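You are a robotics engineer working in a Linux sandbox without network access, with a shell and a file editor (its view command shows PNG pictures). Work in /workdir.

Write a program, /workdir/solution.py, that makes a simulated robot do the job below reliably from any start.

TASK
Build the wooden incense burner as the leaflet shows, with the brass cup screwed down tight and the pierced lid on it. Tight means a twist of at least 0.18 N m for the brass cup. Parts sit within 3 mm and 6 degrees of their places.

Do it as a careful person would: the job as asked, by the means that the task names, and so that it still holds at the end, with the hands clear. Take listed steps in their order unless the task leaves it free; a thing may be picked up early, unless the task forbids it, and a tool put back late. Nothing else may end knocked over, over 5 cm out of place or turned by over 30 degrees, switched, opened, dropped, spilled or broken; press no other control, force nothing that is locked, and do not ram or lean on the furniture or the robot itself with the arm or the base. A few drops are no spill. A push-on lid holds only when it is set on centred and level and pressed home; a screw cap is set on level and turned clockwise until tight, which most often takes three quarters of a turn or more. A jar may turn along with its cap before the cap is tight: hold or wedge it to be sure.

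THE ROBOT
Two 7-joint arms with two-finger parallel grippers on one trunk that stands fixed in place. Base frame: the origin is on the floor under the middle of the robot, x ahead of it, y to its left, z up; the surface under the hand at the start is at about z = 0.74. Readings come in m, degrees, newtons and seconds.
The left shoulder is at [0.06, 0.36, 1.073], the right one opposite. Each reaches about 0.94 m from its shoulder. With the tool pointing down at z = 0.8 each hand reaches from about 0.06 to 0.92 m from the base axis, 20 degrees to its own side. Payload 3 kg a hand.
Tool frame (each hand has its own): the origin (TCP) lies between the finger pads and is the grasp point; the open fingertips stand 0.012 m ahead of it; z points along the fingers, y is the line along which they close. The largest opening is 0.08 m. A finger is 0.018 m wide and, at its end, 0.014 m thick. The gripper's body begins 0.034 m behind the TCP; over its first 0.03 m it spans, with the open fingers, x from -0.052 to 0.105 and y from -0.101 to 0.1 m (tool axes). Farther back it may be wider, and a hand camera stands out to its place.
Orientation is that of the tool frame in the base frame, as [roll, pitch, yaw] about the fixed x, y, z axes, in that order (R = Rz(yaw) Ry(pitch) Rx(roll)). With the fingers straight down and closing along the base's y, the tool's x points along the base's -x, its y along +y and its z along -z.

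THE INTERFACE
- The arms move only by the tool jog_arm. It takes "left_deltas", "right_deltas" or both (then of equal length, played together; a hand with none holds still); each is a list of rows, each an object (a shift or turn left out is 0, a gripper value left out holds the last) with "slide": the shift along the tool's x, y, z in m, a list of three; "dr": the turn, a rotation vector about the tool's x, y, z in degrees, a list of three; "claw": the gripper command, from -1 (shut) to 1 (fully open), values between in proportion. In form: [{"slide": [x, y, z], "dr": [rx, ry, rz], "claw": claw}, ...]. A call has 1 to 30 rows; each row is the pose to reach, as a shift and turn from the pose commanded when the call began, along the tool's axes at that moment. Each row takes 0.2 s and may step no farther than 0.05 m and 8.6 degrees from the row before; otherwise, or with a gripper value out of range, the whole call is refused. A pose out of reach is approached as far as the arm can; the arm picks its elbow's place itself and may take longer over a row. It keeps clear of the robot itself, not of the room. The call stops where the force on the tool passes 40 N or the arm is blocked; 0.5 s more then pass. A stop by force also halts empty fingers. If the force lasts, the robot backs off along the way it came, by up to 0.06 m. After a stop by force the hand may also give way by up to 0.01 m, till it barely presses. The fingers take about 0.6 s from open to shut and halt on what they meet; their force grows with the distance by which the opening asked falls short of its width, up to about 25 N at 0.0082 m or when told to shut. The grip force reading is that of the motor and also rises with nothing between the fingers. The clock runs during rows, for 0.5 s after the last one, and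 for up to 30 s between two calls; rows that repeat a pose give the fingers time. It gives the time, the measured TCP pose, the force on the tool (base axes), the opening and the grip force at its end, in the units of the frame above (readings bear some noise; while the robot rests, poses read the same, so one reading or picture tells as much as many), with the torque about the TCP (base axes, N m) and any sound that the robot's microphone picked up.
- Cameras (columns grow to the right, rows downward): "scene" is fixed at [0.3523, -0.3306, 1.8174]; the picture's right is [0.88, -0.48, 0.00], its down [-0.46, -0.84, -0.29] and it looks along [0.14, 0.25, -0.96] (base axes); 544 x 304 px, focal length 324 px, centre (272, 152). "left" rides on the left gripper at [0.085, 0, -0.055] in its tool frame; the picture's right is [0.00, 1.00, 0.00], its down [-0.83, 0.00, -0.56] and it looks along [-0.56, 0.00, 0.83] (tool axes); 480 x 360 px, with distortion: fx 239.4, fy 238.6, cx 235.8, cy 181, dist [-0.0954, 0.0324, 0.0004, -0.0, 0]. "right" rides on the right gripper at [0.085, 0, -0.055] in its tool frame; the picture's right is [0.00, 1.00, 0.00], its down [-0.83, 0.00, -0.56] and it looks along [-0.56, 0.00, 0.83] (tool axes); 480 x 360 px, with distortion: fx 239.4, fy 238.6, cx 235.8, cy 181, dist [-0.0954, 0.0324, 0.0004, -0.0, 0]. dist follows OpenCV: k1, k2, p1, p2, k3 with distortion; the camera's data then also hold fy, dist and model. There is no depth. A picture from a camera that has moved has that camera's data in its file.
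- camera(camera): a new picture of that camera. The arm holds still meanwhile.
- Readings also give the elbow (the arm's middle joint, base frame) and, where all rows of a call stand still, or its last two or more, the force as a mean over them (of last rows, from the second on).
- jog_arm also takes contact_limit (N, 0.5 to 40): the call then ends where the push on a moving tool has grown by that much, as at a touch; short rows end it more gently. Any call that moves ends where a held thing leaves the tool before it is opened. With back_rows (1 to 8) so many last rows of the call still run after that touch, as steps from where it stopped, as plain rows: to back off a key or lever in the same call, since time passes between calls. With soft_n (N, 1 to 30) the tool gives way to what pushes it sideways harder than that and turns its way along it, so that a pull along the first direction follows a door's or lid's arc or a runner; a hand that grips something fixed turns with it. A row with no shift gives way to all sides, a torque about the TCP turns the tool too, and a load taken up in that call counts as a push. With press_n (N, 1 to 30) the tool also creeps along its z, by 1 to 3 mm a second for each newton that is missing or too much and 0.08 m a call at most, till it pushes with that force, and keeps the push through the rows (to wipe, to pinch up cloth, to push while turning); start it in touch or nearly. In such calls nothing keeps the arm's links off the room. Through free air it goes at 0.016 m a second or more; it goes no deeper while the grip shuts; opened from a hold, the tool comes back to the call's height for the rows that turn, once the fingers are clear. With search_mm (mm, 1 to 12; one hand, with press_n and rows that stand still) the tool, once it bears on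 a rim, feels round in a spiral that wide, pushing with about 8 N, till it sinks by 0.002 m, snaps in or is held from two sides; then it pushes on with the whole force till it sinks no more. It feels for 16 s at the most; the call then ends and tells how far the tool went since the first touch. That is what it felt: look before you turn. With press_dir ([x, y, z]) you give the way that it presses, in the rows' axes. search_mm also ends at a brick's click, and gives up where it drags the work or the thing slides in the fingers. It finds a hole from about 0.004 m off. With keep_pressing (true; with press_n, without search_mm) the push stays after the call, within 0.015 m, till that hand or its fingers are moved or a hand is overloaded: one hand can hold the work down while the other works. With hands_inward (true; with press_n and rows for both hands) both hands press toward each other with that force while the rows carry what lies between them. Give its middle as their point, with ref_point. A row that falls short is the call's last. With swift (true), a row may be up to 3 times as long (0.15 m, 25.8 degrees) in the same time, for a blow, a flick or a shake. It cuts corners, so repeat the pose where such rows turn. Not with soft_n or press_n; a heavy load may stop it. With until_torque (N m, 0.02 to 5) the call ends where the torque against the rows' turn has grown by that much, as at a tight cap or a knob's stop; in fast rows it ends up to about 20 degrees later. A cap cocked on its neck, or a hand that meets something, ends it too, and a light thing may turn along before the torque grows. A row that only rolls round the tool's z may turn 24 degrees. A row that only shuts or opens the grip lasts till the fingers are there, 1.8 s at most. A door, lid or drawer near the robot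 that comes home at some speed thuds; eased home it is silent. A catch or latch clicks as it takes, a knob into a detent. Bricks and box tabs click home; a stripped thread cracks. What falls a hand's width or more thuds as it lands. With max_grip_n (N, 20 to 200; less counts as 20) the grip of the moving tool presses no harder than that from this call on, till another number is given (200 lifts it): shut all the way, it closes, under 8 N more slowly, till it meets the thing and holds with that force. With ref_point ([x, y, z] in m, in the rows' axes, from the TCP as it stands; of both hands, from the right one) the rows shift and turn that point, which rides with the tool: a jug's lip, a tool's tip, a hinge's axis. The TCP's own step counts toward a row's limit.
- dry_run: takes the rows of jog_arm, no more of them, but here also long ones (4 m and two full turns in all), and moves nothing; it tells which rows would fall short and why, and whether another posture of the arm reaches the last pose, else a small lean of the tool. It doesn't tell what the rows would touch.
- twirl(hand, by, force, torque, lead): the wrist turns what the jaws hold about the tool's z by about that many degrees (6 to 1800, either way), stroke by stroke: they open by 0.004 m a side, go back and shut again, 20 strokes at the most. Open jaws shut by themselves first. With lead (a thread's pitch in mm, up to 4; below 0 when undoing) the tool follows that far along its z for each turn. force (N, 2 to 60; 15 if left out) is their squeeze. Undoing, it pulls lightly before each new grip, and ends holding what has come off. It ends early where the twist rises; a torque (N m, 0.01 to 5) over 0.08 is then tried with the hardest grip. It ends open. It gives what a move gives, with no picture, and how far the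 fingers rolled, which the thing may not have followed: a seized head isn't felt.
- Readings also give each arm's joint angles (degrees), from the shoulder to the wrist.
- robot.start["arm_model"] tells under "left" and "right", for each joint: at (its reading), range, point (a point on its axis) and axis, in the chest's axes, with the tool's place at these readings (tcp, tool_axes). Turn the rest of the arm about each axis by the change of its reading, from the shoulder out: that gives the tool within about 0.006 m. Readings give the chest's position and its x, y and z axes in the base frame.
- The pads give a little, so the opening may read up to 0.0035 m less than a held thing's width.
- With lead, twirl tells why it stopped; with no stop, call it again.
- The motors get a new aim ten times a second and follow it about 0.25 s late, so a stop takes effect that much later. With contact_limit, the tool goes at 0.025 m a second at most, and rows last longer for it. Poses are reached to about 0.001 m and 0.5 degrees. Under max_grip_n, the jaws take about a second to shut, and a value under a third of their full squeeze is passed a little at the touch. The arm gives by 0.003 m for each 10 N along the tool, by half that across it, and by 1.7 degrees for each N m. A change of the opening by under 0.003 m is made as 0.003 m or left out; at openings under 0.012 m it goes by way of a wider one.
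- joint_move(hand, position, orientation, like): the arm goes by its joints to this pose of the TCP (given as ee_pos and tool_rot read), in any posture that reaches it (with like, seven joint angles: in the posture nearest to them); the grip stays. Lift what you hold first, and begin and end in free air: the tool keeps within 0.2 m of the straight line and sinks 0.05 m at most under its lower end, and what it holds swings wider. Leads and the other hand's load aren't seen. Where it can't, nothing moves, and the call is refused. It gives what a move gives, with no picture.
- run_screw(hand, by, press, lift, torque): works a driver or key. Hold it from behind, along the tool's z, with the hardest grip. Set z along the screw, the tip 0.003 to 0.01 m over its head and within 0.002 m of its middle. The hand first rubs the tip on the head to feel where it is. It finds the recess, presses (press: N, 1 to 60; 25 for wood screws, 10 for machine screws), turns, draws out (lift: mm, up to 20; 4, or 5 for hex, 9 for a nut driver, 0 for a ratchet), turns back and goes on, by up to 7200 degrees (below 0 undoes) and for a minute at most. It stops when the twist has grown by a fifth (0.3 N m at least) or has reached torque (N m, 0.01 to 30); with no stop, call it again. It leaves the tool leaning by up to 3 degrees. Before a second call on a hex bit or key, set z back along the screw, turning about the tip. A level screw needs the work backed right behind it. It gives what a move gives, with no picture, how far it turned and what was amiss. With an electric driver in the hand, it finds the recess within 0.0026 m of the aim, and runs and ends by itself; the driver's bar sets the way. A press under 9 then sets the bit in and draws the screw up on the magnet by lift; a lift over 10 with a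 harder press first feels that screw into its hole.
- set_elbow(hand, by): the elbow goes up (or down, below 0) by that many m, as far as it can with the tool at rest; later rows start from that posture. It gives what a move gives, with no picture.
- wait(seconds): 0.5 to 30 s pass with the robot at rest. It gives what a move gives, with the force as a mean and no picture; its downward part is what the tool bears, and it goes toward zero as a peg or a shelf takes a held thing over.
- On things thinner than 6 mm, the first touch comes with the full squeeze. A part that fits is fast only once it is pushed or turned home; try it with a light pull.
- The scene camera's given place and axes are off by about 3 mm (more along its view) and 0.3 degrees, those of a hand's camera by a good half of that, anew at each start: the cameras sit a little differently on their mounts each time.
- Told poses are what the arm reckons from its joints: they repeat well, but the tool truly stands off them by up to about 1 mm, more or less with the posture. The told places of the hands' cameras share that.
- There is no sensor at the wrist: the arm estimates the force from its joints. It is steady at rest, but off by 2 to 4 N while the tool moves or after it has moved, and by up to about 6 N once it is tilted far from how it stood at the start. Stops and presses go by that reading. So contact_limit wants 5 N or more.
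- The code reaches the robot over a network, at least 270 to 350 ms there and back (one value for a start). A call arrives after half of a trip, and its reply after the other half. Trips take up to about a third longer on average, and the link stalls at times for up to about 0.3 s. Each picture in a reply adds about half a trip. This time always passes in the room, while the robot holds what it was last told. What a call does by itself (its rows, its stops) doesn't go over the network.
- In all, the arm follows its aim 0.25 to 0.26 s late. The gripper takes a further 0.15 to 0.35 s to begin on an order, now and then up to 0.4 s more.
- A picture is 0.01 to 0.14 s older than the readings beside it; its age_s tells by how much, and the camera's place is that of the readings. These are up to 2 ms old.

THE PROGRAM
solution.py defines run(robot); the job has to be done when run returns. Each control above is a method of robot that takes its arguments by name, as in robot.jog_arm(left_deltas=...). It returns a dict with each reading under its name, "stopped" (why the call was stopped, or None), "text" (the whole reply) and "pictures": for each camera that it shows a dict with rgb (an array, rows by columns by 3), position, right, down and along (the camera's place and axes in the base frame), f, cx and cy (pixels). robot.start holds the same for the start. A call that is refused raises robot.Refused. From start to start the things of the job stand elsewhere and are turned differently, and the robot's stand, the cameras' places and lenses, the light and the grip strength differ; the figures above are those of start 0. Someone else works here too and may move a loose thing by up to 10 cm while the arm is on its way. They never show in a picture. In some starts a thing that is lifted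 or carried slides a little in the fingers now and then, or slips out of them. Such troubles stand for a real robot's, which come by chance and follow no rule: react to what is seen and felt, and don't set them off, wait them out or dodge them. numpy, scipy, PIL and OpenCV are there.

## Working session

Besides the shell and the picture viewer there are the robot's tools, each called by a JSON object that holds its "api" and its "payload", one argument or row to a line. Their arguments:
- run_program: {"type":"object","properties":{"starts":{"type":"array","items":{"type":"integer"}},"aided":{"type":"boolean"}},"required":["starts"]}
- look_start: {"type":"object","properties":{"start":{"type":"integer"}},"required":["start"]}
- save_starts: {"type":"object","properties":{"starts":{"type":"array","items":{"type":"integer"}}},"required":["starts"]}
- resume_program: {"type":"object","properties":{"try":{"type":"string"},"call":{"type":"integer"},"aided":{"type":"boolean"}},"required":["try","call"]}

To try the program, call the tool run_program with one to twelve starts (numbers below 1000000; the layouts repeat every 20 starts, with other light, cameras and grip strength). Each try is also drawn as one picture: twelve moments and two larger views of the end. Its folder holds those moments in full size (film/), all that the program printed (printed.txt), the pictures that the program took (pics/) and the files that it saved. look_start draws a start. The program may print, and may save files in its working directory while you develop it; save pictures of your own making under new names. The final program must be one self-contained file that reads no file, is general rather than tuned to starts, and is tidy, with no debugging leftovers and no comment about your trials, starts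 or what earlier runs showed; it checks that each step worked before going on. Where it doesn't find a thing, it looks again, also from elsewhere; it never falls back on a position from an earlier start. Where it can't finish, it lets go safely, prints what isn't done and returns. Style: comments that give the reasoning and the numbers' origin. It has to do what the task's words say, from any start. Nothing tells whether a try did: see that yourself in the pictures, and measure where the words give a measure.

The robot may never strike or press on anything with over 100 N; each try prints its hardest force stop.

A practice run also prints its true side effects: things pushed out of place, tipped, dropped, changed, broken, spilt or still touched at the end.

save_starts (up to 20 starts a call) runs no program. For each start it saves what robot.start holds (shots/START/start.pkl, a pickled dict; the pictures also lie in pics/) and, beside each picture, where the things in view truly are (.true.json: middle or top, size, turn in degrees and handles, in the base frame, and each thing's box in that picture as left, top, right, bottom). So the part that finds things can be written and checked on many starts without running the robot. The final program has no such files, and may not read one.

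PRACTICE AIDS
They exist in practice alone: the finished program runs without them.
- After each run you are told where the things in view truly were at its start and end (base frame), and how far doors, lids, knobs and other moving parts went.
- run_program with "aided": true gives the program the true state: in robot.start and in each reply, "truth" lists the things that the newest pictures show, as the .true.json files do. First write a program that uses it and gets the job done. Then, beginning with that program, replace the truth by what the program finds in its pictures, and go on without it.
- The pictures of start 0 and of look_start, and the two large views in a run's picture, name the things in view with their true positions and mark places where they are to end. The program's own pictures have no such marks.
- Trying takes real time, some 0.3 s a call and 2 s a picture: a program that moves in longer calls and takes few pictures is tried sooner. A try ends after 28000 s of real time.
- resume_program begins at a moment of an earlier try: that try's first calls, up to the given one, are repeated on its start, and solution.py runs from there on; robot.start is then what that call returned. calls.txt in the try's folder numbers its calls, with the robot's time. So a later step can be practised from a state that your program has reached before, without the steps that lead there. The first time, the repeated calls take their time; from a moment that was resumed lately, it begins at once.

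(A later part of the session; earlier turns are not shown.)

```bash
cd /workdir && cat src/c_hands.py src/d_table.py
```

```text
# ---------------------------------------------------------------- the hands

class Setback(Exception):
    """A step didn't work out; it is begun again, with a fresh look and a fresh grip."""


class Moved(Setback):
    """A thing isn't where it was seen last; what the hand holds is still held well."""


DOWN = np.diag([-1.0, 1.0, -1.0])
HIGH = 0.30          # TCP height at which the hand passes over the 0.265 m leaflet
REACH = 0.72         # from the shoulder, level; beyond it the fingers barely point down
TOUCH_N = 12         # the force reading jumps by up to 6 N where a move turns back
# By the arm's model, the wrist joint lies so far behind the TCP and so far off the tool's axis.
WRIST_BACK, WRIST_ASIDE = 0.207, 0.088
WRIST_RADIUS = 0.06  # its housing, as the scene camera shows it


def hand_pose(p, yaw, lean=(0, 0, 0)):
    """Fingers down with the camera behind them, then leant (a rotation vector) and yawed."""
    return Pose(p, turn(UP, yaw) @ rotmat(lean) @ DOWN)


def yaw_and_lean(pose):
    yaw = Pose(R=swing(pose.axis, -UP) @ pose.R).yaw
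    return yaw, rotvec(turn(UP, -yaw) @ pose.R @ DOWN)


def hand_boxes(opening):
    """Lower and upper corners, in the tool's frame, of boxes round the half of a hand at +y."""
    y = opening / MM / 2
    return np.array([[(-9, y, -8), (9, y + 15, 12)],             # fingertip
                     [(-10.5, y + 8, -22), (10.5, y + 24, -8)],  # finger
                     [(-10.5, y + 8, -36), (10.5, y + 27, -22)],
                     [(-32, 0, -110), (32, 101, -34)],           # palm
                     [(-52, 0, -260), (52, 50, -45)],            # wrist and its plug
                     [(0, 0, -90), (105, 30, -40)]]) * MM        # camera


def clearance(tool, opening, points):
    """The smallest gap between a hand and the points."""
    low, high = hand_boxes(opening).transpose(1, 0, 2)
    local = tool.inverse()(points[length(points - tool.p) < 0.3])[:, None]
    local[..., 1] = abs(local[..., 1])
    beyond = np.maximum(low - local, local - high)
    return (length(np.maximum(beyond, 0)) + np.minimum(beyond.max(-1), 0)).min(initial=1)


def table_gap(tool, opening):
    """The height of the lowest point of a hand and its wrist."""
    low, high = hand_boxes(opening).transpose(1, 0, 2)
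    x, y, z = tool.R[2]
    boxes = np.minimum(low * [x, -abs(y), z], high * [x, -abs(y), z]).sum(1)
    wrist = -WRIST_BACK * z - WRIST_ASIDE * np.hypot(x, y) - WRIST_RADIUS
    return tool.height + min(boxes.min(), wrist)


class Hand:
    """One arm with its gripper and camera, moved by poses in the base frame."""

    def __init__(self, robot, name):
        self.robot, self.name, self.reply = robot, name, robot.start
        self.side = 1 if name == "left" else -1
        self.shoulder = np.add(self.reply["chest position"],
                               self.reply["arm_model"][name]["point"][0])
        # Beside the work, out of the other arm's way.
        self.parked = hand_pose([0.42, 0.5 * self.side, TABLE_Z + HIGH], 0)
        self.aim, self.samples = self.pose, 1
        self.mount_errors = []
        self.view_of(self.reply["pictures"][name])

    def reading(self, key):
        return self.reply[f"{self.name}_{key}"]

    @property
    def pose(self):
        angles = self.reading("tool_rot")
        return Pose(self.reading("ee_pos"), Rotation.from_euler("xyz", angles, True).as_matrix())

    @property
    def width(self):
        return self.reading("grip_width")

    def view_of(self, picture):
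        """Any picture of the open fingers high above the table also calibrates the camera."""
        if not self.mount_errors or (self.width > 0.078 and self.pose.height > 0.25):
            self.mount_errors.append(mount_error(View(picture, self.pose, self.width)))
        return View(picture, self.pose, self.width, np.median(self.mount_errors, axis=0))

    def look(self):
        return self.view_of(self.robot.camera(camera=self.name)["pictures"][self.name])

    def stretch(self, pose):
        return length((pose.p - self.shoulder)[:2])

    def at_ease(self, point):
        return REACH / 2 < self.stretch(Pose(point)) < REACH

    def middle_yaw(self, pose):
        """The yaw at which the last joint is in the middle of its range of +-164 degrees."""
        return bearing(pose.p - self.shoulder) - 45 * self.side

    def wrist_turn(self, pose):
        return wrap(yaw_and_lean(pose)[0] - self.middle_yaw(pose))

    def wrist_gap(self, tool, points):
        """The gap between the wrist's housing and the points, to about 30 mm."""
        centre = tool(-UP * WRIST_BACK)
        # The joint's axis is square to the way to the elbow, which is over the shoulder, and the
        # forearm joins it from one side.
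        axis = unit(np.cross(tool.axis, self.shoulder + 0.25 * UP - centre))
        joint = centre + WRIST_ASIDE * np.cross(axis, tool.axis)
        gaps = [length(points - end).min(initial=1) for end in (joint, joint + 0.09 * axis)]
        return min(gaps) - WRIST_RADIUS

    def path(self, start, goal, step):
        """A straight way on which the wrist turns through its middle, never past its stop."""
        a, b = (np.r_[pose.p, self.middle_yaw(pose) + self.wrist_turn(pose), yaw_and_lean(pose)[1]]
                for pose in (start, goal))
        stations = [a, b]
        if abs(b[3] - a[3]) > 45:        # a hand that leans far is righted while it turns
            stations[1:1] = [np.r_[q[:4], 0, 0, 0] for q in (a, b) if length(q[4:]) > 30]
        poses = []
        for a, b in zip(stations, stations[1:]):
            angle = abs(b[3] - a[3]) + length(b[4:] - a[4:])
            count = int(max(length(b[:3] - a[:3]) / step, angle / 8)) + 1    # 8.6 are allowed
            poses += [hand_pose(q[:3], q[3], q[4:]) for q in np.linspace(a, b, count + 1)[1:]]
        return poses

    def route(self, stations, step):
        legs = zip([self.aim, *stations], stations)
        return [pose for start, end in legs for pose in self.path(start, end, step)]

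    def rows(self, poses, opening=None):
        claw = {} if opening is None else {"claw": opening / 0.04 - 1}
        steps = [self.aim.inverse() @ pose for pose in poses]
        return {f"{self.name}_deltas": [{"slide": step.p.round(6).tolist(),
                                         "dr": rotvec(step.R).round(4).tolist(), **claw}
                                        for step in steps]}

    def play(self, poses, opening=None, **options):
        """Runs through the poses; tells why it was stopped, or None."""
        for first in range(0, len(poses), 20):       # no call turns by more than half a circle
            part = poses[first:first + 20]
            self.reply = self.robot.jog_arm(**self.rows(part, opening), **options)
            self.aim, stopped = part[-1], self.reply["stopped"]
            if stopped:
                break
        self.follow_aim(bool(stopped) or "press_n" in options)
        if stopped and "left the tool" in stopped:
            raise Setback("the part slipped out of the fingers")
        return stopped

    def follow_aim(self, loaded):
        """Rows count from the commanded pose, which isn't told: average the readings for it."""
        miss = self.aim.inverse() @ self.pose
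        self.samples = 0 if loaded or difference(self.aim, self.pose) > 5 else self.samples + 1
        share = 1 / np.clip(self.samples, 1, 6)
        self.aim = self.aim @ Pose(share * miss.p, rotmat(share * rotvec(miss.R)))

    def follow(self, stations, opening=None, step=0.04, slack=0.0, **options):
        """A move through free air, which has to arrive; a touch within slack of its end does."""
        stopped = self.play(self.route(stations, step), opening, **options)
        if stopped and length(self.pose.p - stations[-1].p) >= slack:
            raise Setback(f"the {self.name} hand has met something")
        if difference(self.pose, stations[-1]) > 20:
            self.unwind()
            raise Setback(f"the {self.name} hand didn't reach far enough")

    def go(self, goal, opening=None, step=0.04):
        self.follow([goal], opening, step)

    def creep(self, goal, slack=0.0):
        self.follow([goal], step=5 * MM, slack=slack, contact_limit=TOUCH_N)

    def feel(self, goal, limit=TOUCH_N):
        """Goes on at 10 mm a second until it touches; tells whether it did."""
        return bool(self.play(self.path(self.aim, goal, 2 * MM), contact_limit=limit))

    def grip(self, opening):
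        self.play([self.aim], opening)

    def rise(self, height, aside=(0, 0, 0)):
        """20 mm slowly, as a peg may have to leave its hole; then up and aside."""
        start = self.aim
        if height > start.height + 5 * MM:
            clear = start.at_height(min(height, start.height + 20 * MM))
            away = clear.shifted(aside).at_height(height)
            if self.play(self.path(start, clear, 5 * MM) + self.path(clear, away, 0.025)):
                raise Setback(f"the {self.name} hand is caught")

    def travel(self, goal, opening=None):
        self.rise(min(goal.height, 0.24))            # above the finished burner, 0.219 m high
        self.go(goal, opening)

    def reaches(self, *goals):
        poses = [self.aim.at_height(max(self.aim.height, goals[0].height))]
        for goal in goals:
            poses += self.path(poses[-1], goal, 0.04)[::-4][::-1]
        return "every row is in reach" in self.robot.dry_run(**self.rows(poses[:30]))["text"]

    def park(self):
        if length(self.pose.p - self.parked.p) > 0.02:
            self.travel(self.parked)

    def unwind(self):
        """Leant grips can leave the upper arm swung far round, where it is near its stops."""
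        first, _, third, *_ = self.reading("joint angles")
        if max(abs(first), abs(third)) < 100:
            return
        self.rise(HIGH)
        self.play(self.path(self.aim, self.parked, 0.04))
        # A move by the joints swings wide, so it is only made far from the work.
        if length(self.pose.p - self.parked.p) < 0.1:
            angles = Rotation.from_matrix(self.parked.R).as_euler("xyz", True)
            with suppress(self.robot.Refused):       # then it has to do as it is
                self.reply = self.robot.joint_move(
                    hand=self.name, position=self.parked.p.tolist(), orientation=angles.tolist(),
                    like=self.robot.start[f"{self.name}_joint angles"])
                self.follow_aim(True)


# ---------------------------------------------------------------- what stands on the table

# The width of each thing's patch of colour, and the yaws from which a search for it sets out.
SEARCHES = {"burner": (0.11, (0, 30, 60)), "crown": (0.11, (0, 30, 60)),
            "rack": (0.1, (0, 45, 90, 135)), "cup": (0.05, (0,)), "lid": (0.05, (0,)),
            "pillar": (0.03, ())}
# The tilts at which a part that has fallen can come to rest, by itself or leaning on something.
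TUMBLED = {"pillar": (0, 90), "crown": (15, 35, 55, 75), "cup": (71, 90, 165, 180),
           "lid": (100, 117)}
LYING, UPSIDE_DOWN = 40, 150         # the tilts from which on a part counts as that
# What a part's lowest point can rest on: the table; a hole in or the top of the rack or the foot.
FLOORS = np.array([0, 16, 26, 46, 56]) * MM
PILLAR_SHOWS = 0.25                  # fitted to an empty seat, a pillar scores under 0.1


class Table:
    """The things last seen on the table, by name; "burner" is the foot and all that is on it."""

    def __init__(self):
        self.shapes = {name: SHAPES.get(name, SHAPES["foot"]) for name in SEARCHES}
        self.sought = set(SEARCHES)
        self.things = {}
        self.last_seen = {}      # also holds the things that have since been lost from sight
        self.racked = []         # the pillars that stand in the rack
        self.strays = []         # fallen pillars besides the one among the things
        self.tumbled = set()     # names of parts that may have fallen
        self.white = np.zeros(GRID.shape[:2], bool)
        self.paint = np.zeros(GRID.shape[:2], bool)

    def lookalikes(self, name):
        """The other things of wood or brass, whose pixels might be taken for that part's."""
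        things = [thing for other, thing in self.things.items() if other not in ("rack", name)]
        return self.racked + self.strays + things

    def bare_rack(self):
        """The rack without its pillars, as a list that is empty while it is out of sight."""
        return [Thing(SHAPES["bare rack"], thing.pose)
                for name, thing in self.things.items() if name == "rack"]

    def others(self, name=None):
        return self.lookalikes(name) + (self.bare_rack() if name != "rack" else [])

    def may_lean(self, name):
        """Only the crown is large enough for one picture to tell its tilt, to about a degree."""
        return name == "crown" and name in self.tumbled

    def update(self, view, wanted=None, held=()):
        """Takes in a picture.  The wanted thing is forgotten unless this picture shows it."""
        self.white |= from_above(view, view.white) > 0.5
        self.paint |= from_above(view, view.paint) > 0.5
        before, things = self.things, {}
        # Things of one size and colour compete for a place; the large may hide the small.
        for rivals in (("burner", "crown", "rack"), ("cup", "lid")):
            screens = [*held, *things.values()]
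            claims = [(name, thing) for name in rivals if name in self.sought for thing
                      in self.candidates(view, name, before.get(name), name == wanted, screens)]
            for name, thing in sorted(claims, key=lambda claim: -claim[1].score):
                taken = any(length((thing.middle - things[other].middle)[:2])
                            < 0.3 * (SEARCHES[name][0] + SEARCHES[other][0])
                            for other in things if other in rivals)
                if name not in things and not taken:
                    things[name] = thing
        self.things = things
        if "rack" in things:
            self.count_racked(view, before.get("rack"), wanted in ("rack", "pillar"), held)
        else:
            self.racked = []
        if "pillar" in self.sought & self.tumbled:
            self.find_strays(view, before.get("pillar"), wanted == "pillar", held)
        self.last_seen.update(things)

    def count_racked(self, view, old, wanted, held):
        """From afar some pillars are missed, so those seen before are only dropped for a reason."""
        [rack] = self.bare_rack()
        view.ground = np.maximum(view.ground, convex_mask(view, rack.shape, rack.pose))
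        moved = not old or length(rack.pose.p - old.pose.p) > 8 * MM
        if moved or (wanted and view.share_of(rack) > 0.3):
            self.racked = []
        for pillar in pillars_in(view, rack, RACK_SEATS, held):
            new = all(length(pillar.middle - known.middle) > 23 * MM for known in self.racked)
            if new and pillar.score > FOUND:
                self.racked.append(pillar)

    def find_strays(self, view, old, wanted, held):
        """Looks for fallen pillars; of several, the one to be fetched stays the same."""
        earlier, self.strays = self.strays, []
        screens = [*held, *self.others("pillar")]
        if "burner" in self.things:
            top = Thing(SHAPES["foot's top"], self.things["burner"].pose)
            covered = (silhouettes(view, [top, *screens]) != WOOD).astype(np.uint8)
            view.foot_top = cv2.dilate(covered, np.ones((3, 3), np.uint8)) == 0
            view.ground = np.maximum(view.ground, view.foot_top)
        unseen = [stray for stray in earlier if not view.would_show(stray, screens)]
        strays = distinct(view, self.candidates(view, "pillar", old, wanted, held) + unseen)
        if old:
            strays.sort(key=lambda stray: length(stray.middle - old.middle))
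        if strays:
            self.things["pillar"], *self.strays = strays[:4]

    def candidates(self, view, name, old, wanted, screens):
        """The places where a thing may be now; old is where it was, if that is known."""
        width, yaws = SEARCHES[name]
        attitudes = [(yaw, 0) for yaw in yaws]
        if name in self.tumbled:
            attitudes += [(yaw, tilt) for tilt in TUMBLED.get(name, ())
                          for yaw in range(0, 360 if tilt % 180 else 1, 45)]
            if name in ("crown", "pillar"):          # else taken as a piece of what they touch
                screens = [*screens, *self.lookalikes(name)]
        freedom = LOOSE if self.may_lean(name) else ON_TABLE
        found = detect(view, self.shapes[name], width, attitudes, screens, freedom)
        if name == "burner" and name in self.last_seen:
            found = [self.right_way_round(view, thing, screens) for thing in found[:3]]
        if old:
            screens = [*screens, *self.others(name)]
            start = grounded(self.shapes[name], old.pose)
            found.append(measure(view, start, MEASURED, screens, WIDE))
            if not (wanted or view.would_show(old, screens)):
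                found.append(old)
        return [thing for thing in found if thing.score > FOUND]

    def right_way_round(self, view, burner, screens):
        """Of the square foot's four turns: nearest the last or, if moved, by its pillars."""
        last = self.last_seen["burner"].pose
        turns = sorted((burner.pose @ Pose(R=turn(UP, angle)) for angle in (0, 90, 180, 270)),
                       key=partial(difference, last))
        if difference(last, turns[0]) > 15:
            pillars = pillars_in(view, Thing(SHAPES["foot"], burner.pose), PILLAR_SEATS, screens)
            seen = [pillar.middle for pillar in pillars if pillar.score > PILLAR_SHOWS]
            turns.sort(key=lambda pose: sum(length(pose(burner.shape.dots) - point).min() > 15 * MM
                                            for point in seen))
        return measure(view, Thing(burner.shape, turns[0]), MEASURED, screens, (4, 2))

    def refit(self, view, name, others=()):
        """Measures a thing close up that may have turned on the spot; None if it isn't there."""
        old = grounded(self.shapes[name], self.things[name].pose)
        for angle in (0, -12, -24, 12, -36, 24, -48, 36):
            start = Thing(old.shape, old.pose @ Pose(R=turn(UP, angle)))
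            seen = measure(view, start, MEASURED, others, WIDE)
            if seen.score > FOUND:
                self.things[name] = self.last_seen[name] = seen
                return seen
        return None

    def close_up(self, view, name, thing):
        """Measures a loose part just before it is gripped."""
        screens = [other for other in self.others(name) if other is not thing]
        if self.may_lean(name):
            thing = fit([view], thing, LOOSE, screens, WIDE)
        start = grounded(thing.shape, thing.pose)
        seen = measure(view, start, ON_TABLE, screens, WIDE)
        if name != "crown":
            seen.pose = without_spin(seen.pose, start.pose)
        return seen

    def remove(self, name, part):
        """Forgets a part that has been lifted."""
        if part in self.racked:
            self.racked.remove(part)
        else:
            self.things.pop(name, None)

    def put(self, name, pose):
        """Notes a part that has been set down."""
        if name == "pillar" and name in self.things:
            self.strays.append(self.things[name])
        self.tumbled.add(name)
        self.things[name] = Thing(SHAPES[name], pose)

    def pass_over(self, name):
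        """Forgets a part that can't be got at; another fallen pillar may take its place."""
        self.things.pop(name, None)
        if name == "pillar" and self.strays:
            self.things[name] = self.strays.pop()

    def forget_strays_on_foot(self):
        strays = self.strays + [thing for name, thing in self.things.items() if name == "pillar"]
        self.strays = [stray for stray in strays if stray.pose.height < FOOT_TOP - 2 * PEG]
        self.pass_over("pillar")

    def model_burner(self, shape):
        self.shapes["burner"] = self.last_seen["burner"].shape = shape

    def add_to_burner(self, name, seat):
        self.model_burner(self.shapes["burner"] + SHAPES[name].placed(seat))

    def leaflet(self):
        """Points on its face, which rises from the white patch's front, 30 degrees backward."""
        # White with paint all round it is a gleam, and with none before it, the robot itself.
        behind_paint = np.maximum.accumulate(self.paint) & ~binary_fill_holes(self.paint)
        sheet = (self.white & behind_paint).astype(np.uint8)
        sheet = cv2.morphologyEx(sheet, cv2.MORPH_OPEN, np.ones((2, 5), np.uint8))
        columns = np.flatnonzero(sheet.any(0))
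        edge = GRID[sheet.argmax(0)[columns], columns]
        return np.concatenate([edge + [0.55 * h, 0, h] for h in np.arange(0, 0.27, 0.02)])

    def obstacles(self, without=None):
        points = [thing.pose(thing.shape.dots) for thing in self.others() if thing is not without]
        return np.concatenate([self.leaflet(), *points])

    def tall_obstacles(self):
        """What a low carry could meet, with room for an unseen pillar anywhere in the rack."""
        tops = [(rack.pose @ seat @ END_OVER_END).p
                for rack in self.bare_rack() for seat in RACK_SEATS]
        points = np.vstack([self.obstacles(), *tops])
        return points[points[:, 2] > TABLE_Z + 65 * MM]

    def free_spots(self):
        """Places on the paint, 40 mm apart and well off its edges, and the room round each."""
        bare = cv2.blur(self.paint.astype(np.float32), (31, 31)) > 0.75
        bare &= (GRID[..., 0] > 0.37) & (abs(GRID[..., 1]) < 0.48)
        spots = GRID[::8, ::8][bare[::8, ::8]]
        return zip(spots, KDTree(self.obstacles()[:, :2]).query(spots[:, :2])[0])


def grounded(shape, pose):
    """The thing set exactly on its floor, and exactly upright or lying if it is nearly so.

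    That keeps errors from adding up from fit to fit.
    """
    upright = 3 if shape is SHAPES["crown"] else 15
    for axis, slack in ((UP, upright), (unit(pose.axis * [1, 1, 0]), 6), (-UP, 6)):
        if axis @ pose.axis > np.cos(np.radians(slack)):
            pose = Pose(pose.p, swing(pose.axis, axis) @ pose.R)
    gaps = TABLE_Z + FLOORS - pose(shape.corners)[:, 2].min()
    return Thing(shape, pose.raised(min(gaps, key=abs)))


def pillars_in(view, base, seats, held=()):
    """A pillar fitted to each seat, whether there is one or not."""
    places = [Thing(SHAPES["pillar"], base.pose @ seat) for seat in seats]
    return [measure(view, place, SEATED, [base, *held, *(p for p in places if p is not place)])
            for place in places]
```

```bash
cd /workdir && ls runs | tail -15; ls runs/062_start6 | head; ls runs/062_start6/film | head -20; cat t32.py; cat lp.py; python lp.py runs/062_start6 130 200 | cut -c1-220 | head -90
```

```text
061_start11
061_start15
061_start16
061_start17
061_start2
061_start3
061_start9
062_start0
062_start10
062_start13
062_start15
062_start17
062_start4
062_start5
062_start6
000l.pkl
000r.pkl
003r.pkl
007l.pkl
010l.pkl
017l.pkl
028l.pkl
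031l.pkl
033l.pkl
035l.pkl
00_0s.png
01_29s.png
02_62s.png
03_85s.png
04_108s.png
05_141s.png
06_189s.png
07_236s.png
08_301s.png
09_378s.png
10_495s.png
11_614s.png
from t10 import *
ims=[]
for a in sys.argv[1:]:
    d,n=a.split(':'); v=ld(glob.glob(f'runs/{d}/{int(n):03d}?.pkl')[0]); ims.append(draw(v,[],1,txt=a))
tile(ims,3,'v/a.png')
import sys,re
d,a,b=sys.argv[1],int(sys.argv[2]),int(sys.argv[3]); pat=sys.argv[4] if len(sys.argv)>4 else 'pinned|choose|no choice|grip|down|PRINT|UNWIND|INJECT'
tr=''
for l in open(f'runs/{d}/log.txt'):
    n=int(l.split()[0]); l=l.rstrip()
    if ' truth ' in l: tr=' '.join('%d,%d,%d/%d'%(*[x*1000 for x in t[1]],t[3]) for t in eval('['+l.split('truth')[1].replace(') (','),(')+']'))
    if a<=n<=b and re.search(pat,l):
        if 'pinned' in l:
            m=re.match(r'(\d+) pinned \(\S+ \S+ \S+ (y\S+ t\S+)\) (\[.*\])',l); l=f'{m[1]} pin {" ".join(m[3].split())} {m[2]} T {tr}'; tr=''
        if ' down ' in l: l=l.split(' [')[0]+(' touch' if 'stopped' in l else '')
        print(re.sub(r'(\d{3})\.\d',r'\1',l.replace(' pillar',''))[:140])Traceback (most recent call last):
  File "/workdir/lp.py", line 4, in <module>
    for l in open(f'runs/{d}/log.txt'):
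             ~~~~^^^^^^^^^^^^^^^^^^^^^
FileNotFoundError: [Errno 2] No such file or directory: 'runs/runs/062_start6/log.txt'
```

```bash
cd /workdir && python lp.py 062_start6 100 300 | head -70; ls runs/062_start6/*.pkl | xargs -n1 basename | tr '\n' ' '; echo; python lp.py 062_start10 340 420 | head -40; ls runs/062_start10/*.pkl | xargs -n1 basename | tail -90 | head -40| tr '\n' ' '; ls runs/062_start10/film
```

```text
102 grip 0.0157 (0.3 -0.6 55.7 y-105 t0.1)
104 choose left -2.9 -19 (526 144 840 y-88.4 t0.2) 6
117 choose left -8.8 9 (643 356 810 y-36.3 t0.3) 9
125 grip 0.0159 (-0.5 0.4 55.5 y-124 t0.0)
127 choose left -6.6 79 (452 110 842 y1.6 t0.1) 6
130 choose left -6.0 79 (452 111 841 y1.4 t0.2) 6
131 INJECT 3 (450 126 874 y-1.7 t0.4)
131 PRINT Setback: INJECTED slip.
144 pin [489 193 770] y-98.7 t35.9 T 489,195,771/33
144 no choice left 0
146 no choice right 0
146 PRINT Setback: neither hand had a free way to the.
160 pin [490 195 771] y-114 t32.1 T 489,195,771/33
162 no choice left 0
162 no choice right 0
162 PRINT Setback: neither hand had a free way to the.
176 pin [498 190 763] y-77.0 t55.3 T 489,195,771/33
179 choose left 66.4 -47 (494 207 757 y-111 t25.0) 2
183 PRINT Setback: the isn't where it was.
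195 pin [493 188 770] y-88.4 t48.7 T 489,195,771/33
195 no choice left 0
197 no choice right 0
197 PRINT Setback: neither hand had a free way to the.
211 pin [481 193 767] y-134 t52.6 T 489,195,771/33
214 choose left 103 16 (481 193 768 y-50.2 t0.0) 4
218 PRINT Setback: the isn't where it was.
230 pin [495 185 768. ] y-81.6 t57.0 T 489,195,771/33
230 no choice left 0
232 no choice right 0
232 PRINT Setback: neither hand had a free way to the.
246 pin [502 188 761] y-70.4 t66.2 T 489,195,771/33
249 choose left 161 -39 (495 206 756 y-103 t25.0) 1
253 PRINT Setback: the isn't where it was.
265 pin [491 186 766] y-90.2 t57.4 T 489,195,771/33
265 no choice left 0
267 no choice right 0
267 PRINT Setback: neither hand had a free way to the.
281 pin [492 183 780] y-80.9 t47.9 T 489,195,771/33
284 choose left 83.8 129 (490 198 775 y63.1 t135) 5
288 PRINT Setback: the isn't where it was.
293 PRINT Not done:,, crown, cup, screwing, lid.
000l.pkl 000r.pkl 003r.pkl 007l.pkl 010l.pkl 017l.pkl 028l.pkl 031l.pkl 033l.pkl 035l.pkl 040l.pkl 047l.pkl 049l.pkl 051l.pkl 053l.pkl 055l.pkl 058l.pkl 062l.pkl 065l.pkl 072l.pkl 075l.pkl 087l.pkl 090l.pkl 092l.pkl 094l.pkl 099l.pkl 106l.pkl 108l.pkl 110l.pkl 113l.pkl 116l.pkl 119l.pkl 122l.pkl 129l.pkl 135l.pkl 138l.pkl 140l.pkl 142l.pkl 144l.pkl 148r.pkl 150r.pkl 152r.pkl 154r.pkl 156r.pkl 158r.pkl 160r.pkl 164r.pkl 166r.pkl 168r.pkl 170r.pkl 172r.pkl 174r.pkl 176r.pkl 183l.pkl 186l.pkl 189l.pkl 191l.pkl 193l.pkl 195l.pkl 199r.pkl 201r.pkl 203r.pkl 205r.pkl 207r.pkl 209r.pkl 211r.pkl 218l.pkl 221l.pkl 224l.pkl 226l.pkl 228l.pkl 230l.pkl 234r.pkl 236r.pkl 238r.pkl 240r.pkl 242r.pkl 244r.pkl 246r.pkl 253l.pkl 256l.pkl 259l.pkl 261l.pkl 263l.pkl 265l.pkl 269r.pkl 271r.pkl 273r.pkl 275r.pkl 277r.pkl 279r.pkl 281r.pkl 288l.pkl 291l.pkl 
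340 choose right -21.4 -1 (390 -20.0 796 y90.0 t135) 193
343 down (390 -19.8 797 y-269 t134)
355 pin [390 -12.7 776. ] y-7.8 t0.3 T 133,218,748/90 391,-13,775/180
356 choose right -20.0 -24 (390 -12.7 796 y67.2 t0.0) 53
363 grip 0.0157 (-0.7 -0.0 55.7 y75.1 t0.1)
365 choose right -7.3 -71 (517 -148 840 y-1.1 t0.2) 6
368 choose right -7.0 -71 (517 -148 840 y-1.1 t0.2) 6
371 INJECT 4 (516 -147 855 y-1.2 t0.4)
371 PRINT Setback: INJECTED slip.
374 choose right -17.1 -27 (390 -60.0 794 y60.0 t0.2) 240
376 down (389 -59.7 809 y59.9 t0.2) touch
388 pin [389 -60. 776] y-5.9 t0.2 T 133,218,748/90 390,-60,775/180
389 choose right -19.7 -18 (389 -59.9 796 y69.1 t0.0) 54
396 grip 0.0157 (0.9 0.5 56.2 y74.9 t0.2)
398 choose right -5.2 -26 (517 -147 842 y43.8 t0.3) 6
401 choose right -4.9 -26 (517 -146 842 y43.8 t0.3) 6
752r.pkl 755l.pkl 757l.pkl 759l.pkl 761l.pkl 763l.pkl 765l.pkl 767l.pkl 769l.pkl 771l.pkl 773l.pkl 776r.pkl 778r.pkl 780r.pkl 782r.pkl 784r.pkl 786r.pkl 788r.pkl 790r.pkl 793r.pkl 795r.pkl 797r.pkl 799r.pkl 801r.pkl 803r.pkl 806l.pkl 808l.pkl 810l.pkl 812l.pkl 814l.pkl 816l.pkl 818l.pkl 820l.pkl 822l.pkl 824l.pkl 827r.pkl 829r.pkl 831r.pkl 833r.pkl 835r.pkl 00_0s.png
01_55s.png
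02_114s.png
03_185s.png
04_294s.png
05_457s.png
06_635s.png
07_826s.png
08_1022s.png
09_1263s.png
10_1558s.png
11_1897s.png
```

```bash
cd /workdir && python t32.py 062_start6:140 062_start6:142 062_start6:144 062_start6:183 062_start6:218 062_start6:160; python lp.py 062_start10 0 345 'PRINT|INJECT|pinned' | head -40; cat src/a_shapes.py | sed -n 120,280p
```

```text
18 INJECT 3 (497 -29.3 875 y-48.5 t0.2)
18 PRINT Setback: INJECTED slip.
31 pin [475 -62.1 746] y56.2 t89.0 T 477,-62,749/90
57 pin [ 574. -355 748] y-148 t86.6 T 575,-356,748/90
81 pin [ 636. -295 776] y-9.9 t0.3 T 637,-297,775/180
111 PRINT Setback: the isn't where it seemed to be.
125 INJECT 1 (502 10.4 876 y-44.6 t0.2)
125 PRINT Setback: INJECTED slip.
138 pin [511 26.1 748] y67.0 t87.2 T 514,26,749/90
165 pin [ 565 -333 748] y-182 t88.4 T 566,-335,748/90
191 pin [ 635 -337 775] y-14.0 t0.4 T 637,-338,775/0
235 INJECT 3 (429 -173 875 y-70.7 t0.2)
235 PRINT Setback: INJECTED slip.
248 pin [ 426 -159 743] y73.4 t89.4 T 428,-159,749/90
274 pin [ 408 -450 748] y-193 t88.9 T 409,-450,748/90 133,218,748/90 449,-61,749/90
298 pin [ 596 -459 775] y-3.2 t0.3 T 597,-460,775/0 133,218,748/90 449,-61,749/90
329 pin [448 -60.2 748] y-206 t87.9 T 133,218,748/90 449,-61,749/90
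WOOD, BRASS, GREY, OTHER = 1, 2, 3, 4


class Shape:
    """A mesh of flat quads, with the edges between them that a picture can show."""

    def __init__(self, quads, stuff, edges, sides, sharp):
        self.quads, self.stuff = quads, stuff    # corners and material of each face
        self.edges, self.sides = edges, sides    # ends of each edge, normals on its two sides
        self.sharp = sharp                       # edges that show inside the outline too
        self.normals = face_normals(quads)
        self.corners = np.unique(edges.reshape(-1, 3).round(6), axis=0)

    @cached_property
    def dots(self):
        """Points about 6 mm apart all along the edges."""
        start, end = self.edges.transpose(1, 0, 2)
        points = np.linspace(start, end, 35).reshape(-1, 3)
        return points[np.unique((points / (6 * MM)).round(), axis=0, return_index=True)[1]]

    @cached_property
    def body(self):
        """The corners of what is made of the main material: no horns, no pillars, no rod."""
        return np.unique(self.quads[self.stuff == self.stuff[0]].reshape(-1, 3).round(6), axis=0)

    def placed(self, pose):
        return Shape(pose(self.quads), self.stuff, pose(self.edges), self.sides @ pose.R.T,
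                     self.sharp)

    def __add__(self, other):
        fields = ("quads", "stuff", "edges", "sides", "sharp")
        return Shape(*(np.concatenate([getattr(self, f), getattr(other, f)]) for f in fields))

    @property
    def middle(self):
        return (self.corners.min(0) + self.corners.max(0)) / 2

    def resting(self, xy, yaw, tilt, floor=0.0):
        """Its pose on a floor of that height with its middle over xy, tipped by tilt toward yaw."""
        R = turn(UP, yaw) @ turn([0, 1, 0], tilt)
        x, y, _ = R @ self.middle
        return Pose([xy[0] - x, xy[1] - y, TABLE_Z + floor - (self.corners @ R[2]).min()], R)


def face_normals(quads):
    return unit(np.cross(quads[..., 2, :] - quads[..., 0, :], quads[..., 3, :] - quads[..., 1, :]))


def ring_of(count, radius, z):
    a = np.arange(count) * 2 * np.pi / count
    radius *= 1 + (np.pi / count) ** 2 / 6       # a polygon as wide as the circle on average
    return np.c_[radius * np.cos(a), radius * np.sin(a), np.full(count, z)]


def oblong(half_x, half_y, z, centre=0.0):
    signs = np.array([[1, -1], [1, 1], [-1, 1], [-1, -1]])
    return np.c_[signs * [half_x, half_y] + centre, np.full(4, z)]


def loft(rings, stuff, bend=63):
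    """The surface through rings (mm, anticlockwise), listed up the outside and then inward.

    Where two faces meet at more than bend degrees, the edge between them counts as visible.
    """
    a = np.array(rings, float) * MM
    b = np.roll(a, -1, axis=1)
    quads = np.stack([a[:-1], b[:-1], b[1:], a[1:]], axis=2)
    n = face_normals(quads)

    def pairs(*couples):
        return np.concatenate([np.stack(c, axis=2).reshape(-1, 2, 3) for c in couples])

    edges = pairs((a[1:-1], b[1:-1]), (a[:-1], a[1:]))
    sides = pairs((n[:-1], n[1:]), (n, np.roll(n, 1, axis=1)))
    sharp = (sides[:, 0] * sides[:, 1]).sum(1) < np.cos(np.radians(bend))
    quads = quads.reshape(-1, 4, 3)
    return Shape(quads, np.full(len(quads), stuff), edges, sides, sharp)


def closed(profile):
    return [(0, profile[0][1]), *profile, (0, profile[-1][1])]


def turned(profile, stuff=BRASS, bend=63):
    count = 32 if max(r for r, _ in profile) > 10 else 12
    return loft([ring_of(count, r, z) for r, z in closed(profile)], stuff, bend)


def squared(profile):
    return loft([oblong(half, half, z) for half, z in closed(profile)], WOOD)


def mouth(at):
    """The rim of a hole in a face that looks up."""
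    a = ring_of(16, HOLE_RADIUS, 0) * MM + at
    edges = np.stack([a, np.roll(a, -1, axis=0)], axis=1)
    return Shape(np.zeros((0, 4, 3)), np.zeros(0, int), edges, np.tile(UP, (16, 2, 1)),
                 np.ones(16, bool))


# Profiles as (radius or half width, height) in mm, measured on close-up pictures of the
# parts.  A part's own origin is the middle of its underside.
FOOT_PROFILE = [(58, 0), (58, 11.7), (53.5, 11.7), (41.7, 34.3), (41.7, 56)]
ROD_PROFILE = [(2.7, 56), (2.7, 131)]
CROWN_PROFILE = [(41.8, 0), (41.8, 15.5), (53.2, 43.4), (46.8, 43.4), (36.2, 15.5)]
HORN_PROFILE = [(6.9, 43.4, 46.3), (2.1, 61.5, 55.9)]        # third: offset along x and y
PILLAR_PROFILE = [(3, 0), (4, 1.8), (4, 10), (8.5, 10), (8.5, 13), (4.5, 17), (7.8, 28),
                  (7.8, 42), (4.5, 53), (8.5, 57), (8.5, 60), (4, 60), (4, 68.2), (3, 70)]
CUP_PROFILE = [(17.9, 0), (17.9, 3.4), (9.8, 7), (9.8, 14), (24.8, 21), (26.5, 28.3), (26.5, 52.7),
               (23.4, 52.7), (23.4, 24.2)]
LID_PROFILE = [(20, 0), (22.5, 8), (27.3, 8), (27.3, 9.3), (25, 12.5), (20.5, 20.7), (13.3, 28.7),
               (4, 32.8), (4, 36.7), (7.3, 38.3), (7.3, 48.1), (2.5, 53.7)]
HOLE_RADIUS = 4.4

# Where the parts belong in the foot's frame: the pillars' 10 mm pegs sink into the foot and
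# the crown, the cup rests on the rod's thread until it is screwed down onto the crown's floor,
# and the lid's lip sinks into the cup.
PEG, FOOT_TOP = 10 * MM, 56 * MM
PILLAR_SEATS = [Pose(np.array([28 * x, 28 * y, 46]) * MM)
                for x, y in ((1, 1), (-1, 1), (-1, -1), (1, -1))]
SEATS = {"crown": Pose(UP * 106 * MM), "cup": Pose(UP * 125 * MM), "lid": Pose(UP * 166 * MM)}
SCREWED_DOWN = Pose(UP * 121 * MM)
RACK_SEATS = [Pose(np.array([x, 0, 16]) * MM) for x in (-69, -23, 23, 69)]
END_OVER_END = Pose(UP * 70 * MM, turn([1, 0, 0], 180))      # a pillar is the same both ways up


def make_shapes():
    foot = squared(FOOT_PROFILE) + turned(ROD_PROFILE, OTHER)
    for seat in PILLAR_SEATS:
        foot += mouth(seat.raised(PEG).p)
    crown = squared(CROWN_PROFILE) + mouth(UP * CROWN_PROFILE[-1][1] * MM)
    (_, low, inner), (_, high, outer) = HORN_PROFILE
    horn = loft([oblong(half, half, z, centre) for half, z, centre in
                 [(0, low, inner), *HORN_PROFILE, (0, high, outer)]], BRASS)
    for yaw in (0, 90, 180, 270):
        crown += horn.placed(Pose(R=turn(UP, yaw)))
    rack = loft([oblong(100 * k, 30 * k, z) for k, z in closed([(1, 0), (1, 26)])], GREY)
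    # Where pillars come and go, the model only knows that they may hide something.
    ghost = turned(PILLAR_PROFILE, OTHER)
    ghost = Shape(ghost.quads, ghost.stuff, ghost.edges[:0], ghost.sides[:0], ghost.sharp[:0])
    return {"foot": foot, "uncounted foot": sum(map(ghost.placed, PILLAR_SEATS), foot),
            "foot's top": squared([(40, 56), (40, 57)]),
            "bare rack": rack, "rack": sum(map(ghost.placed, RACK_SEATS), rack),
            "pillar": turned(PILLAR_PROFILE, bend=37), "crown": crown,
            "cup": turned(CUP_PROFILE), "lid": turned(LID_PROFILE)}


SHAPES = make_shapes()


class Thing:
    """A shape at a pose; score tells how well the last picture agreed with it (0 to 1)."""

    def __init__(self, shape, pose, score=0.0):
        self.shape, self.pose, self.score = shape, pose, score

    @property
    def middle(self):
        return self.pose(self.shape.middle)
```

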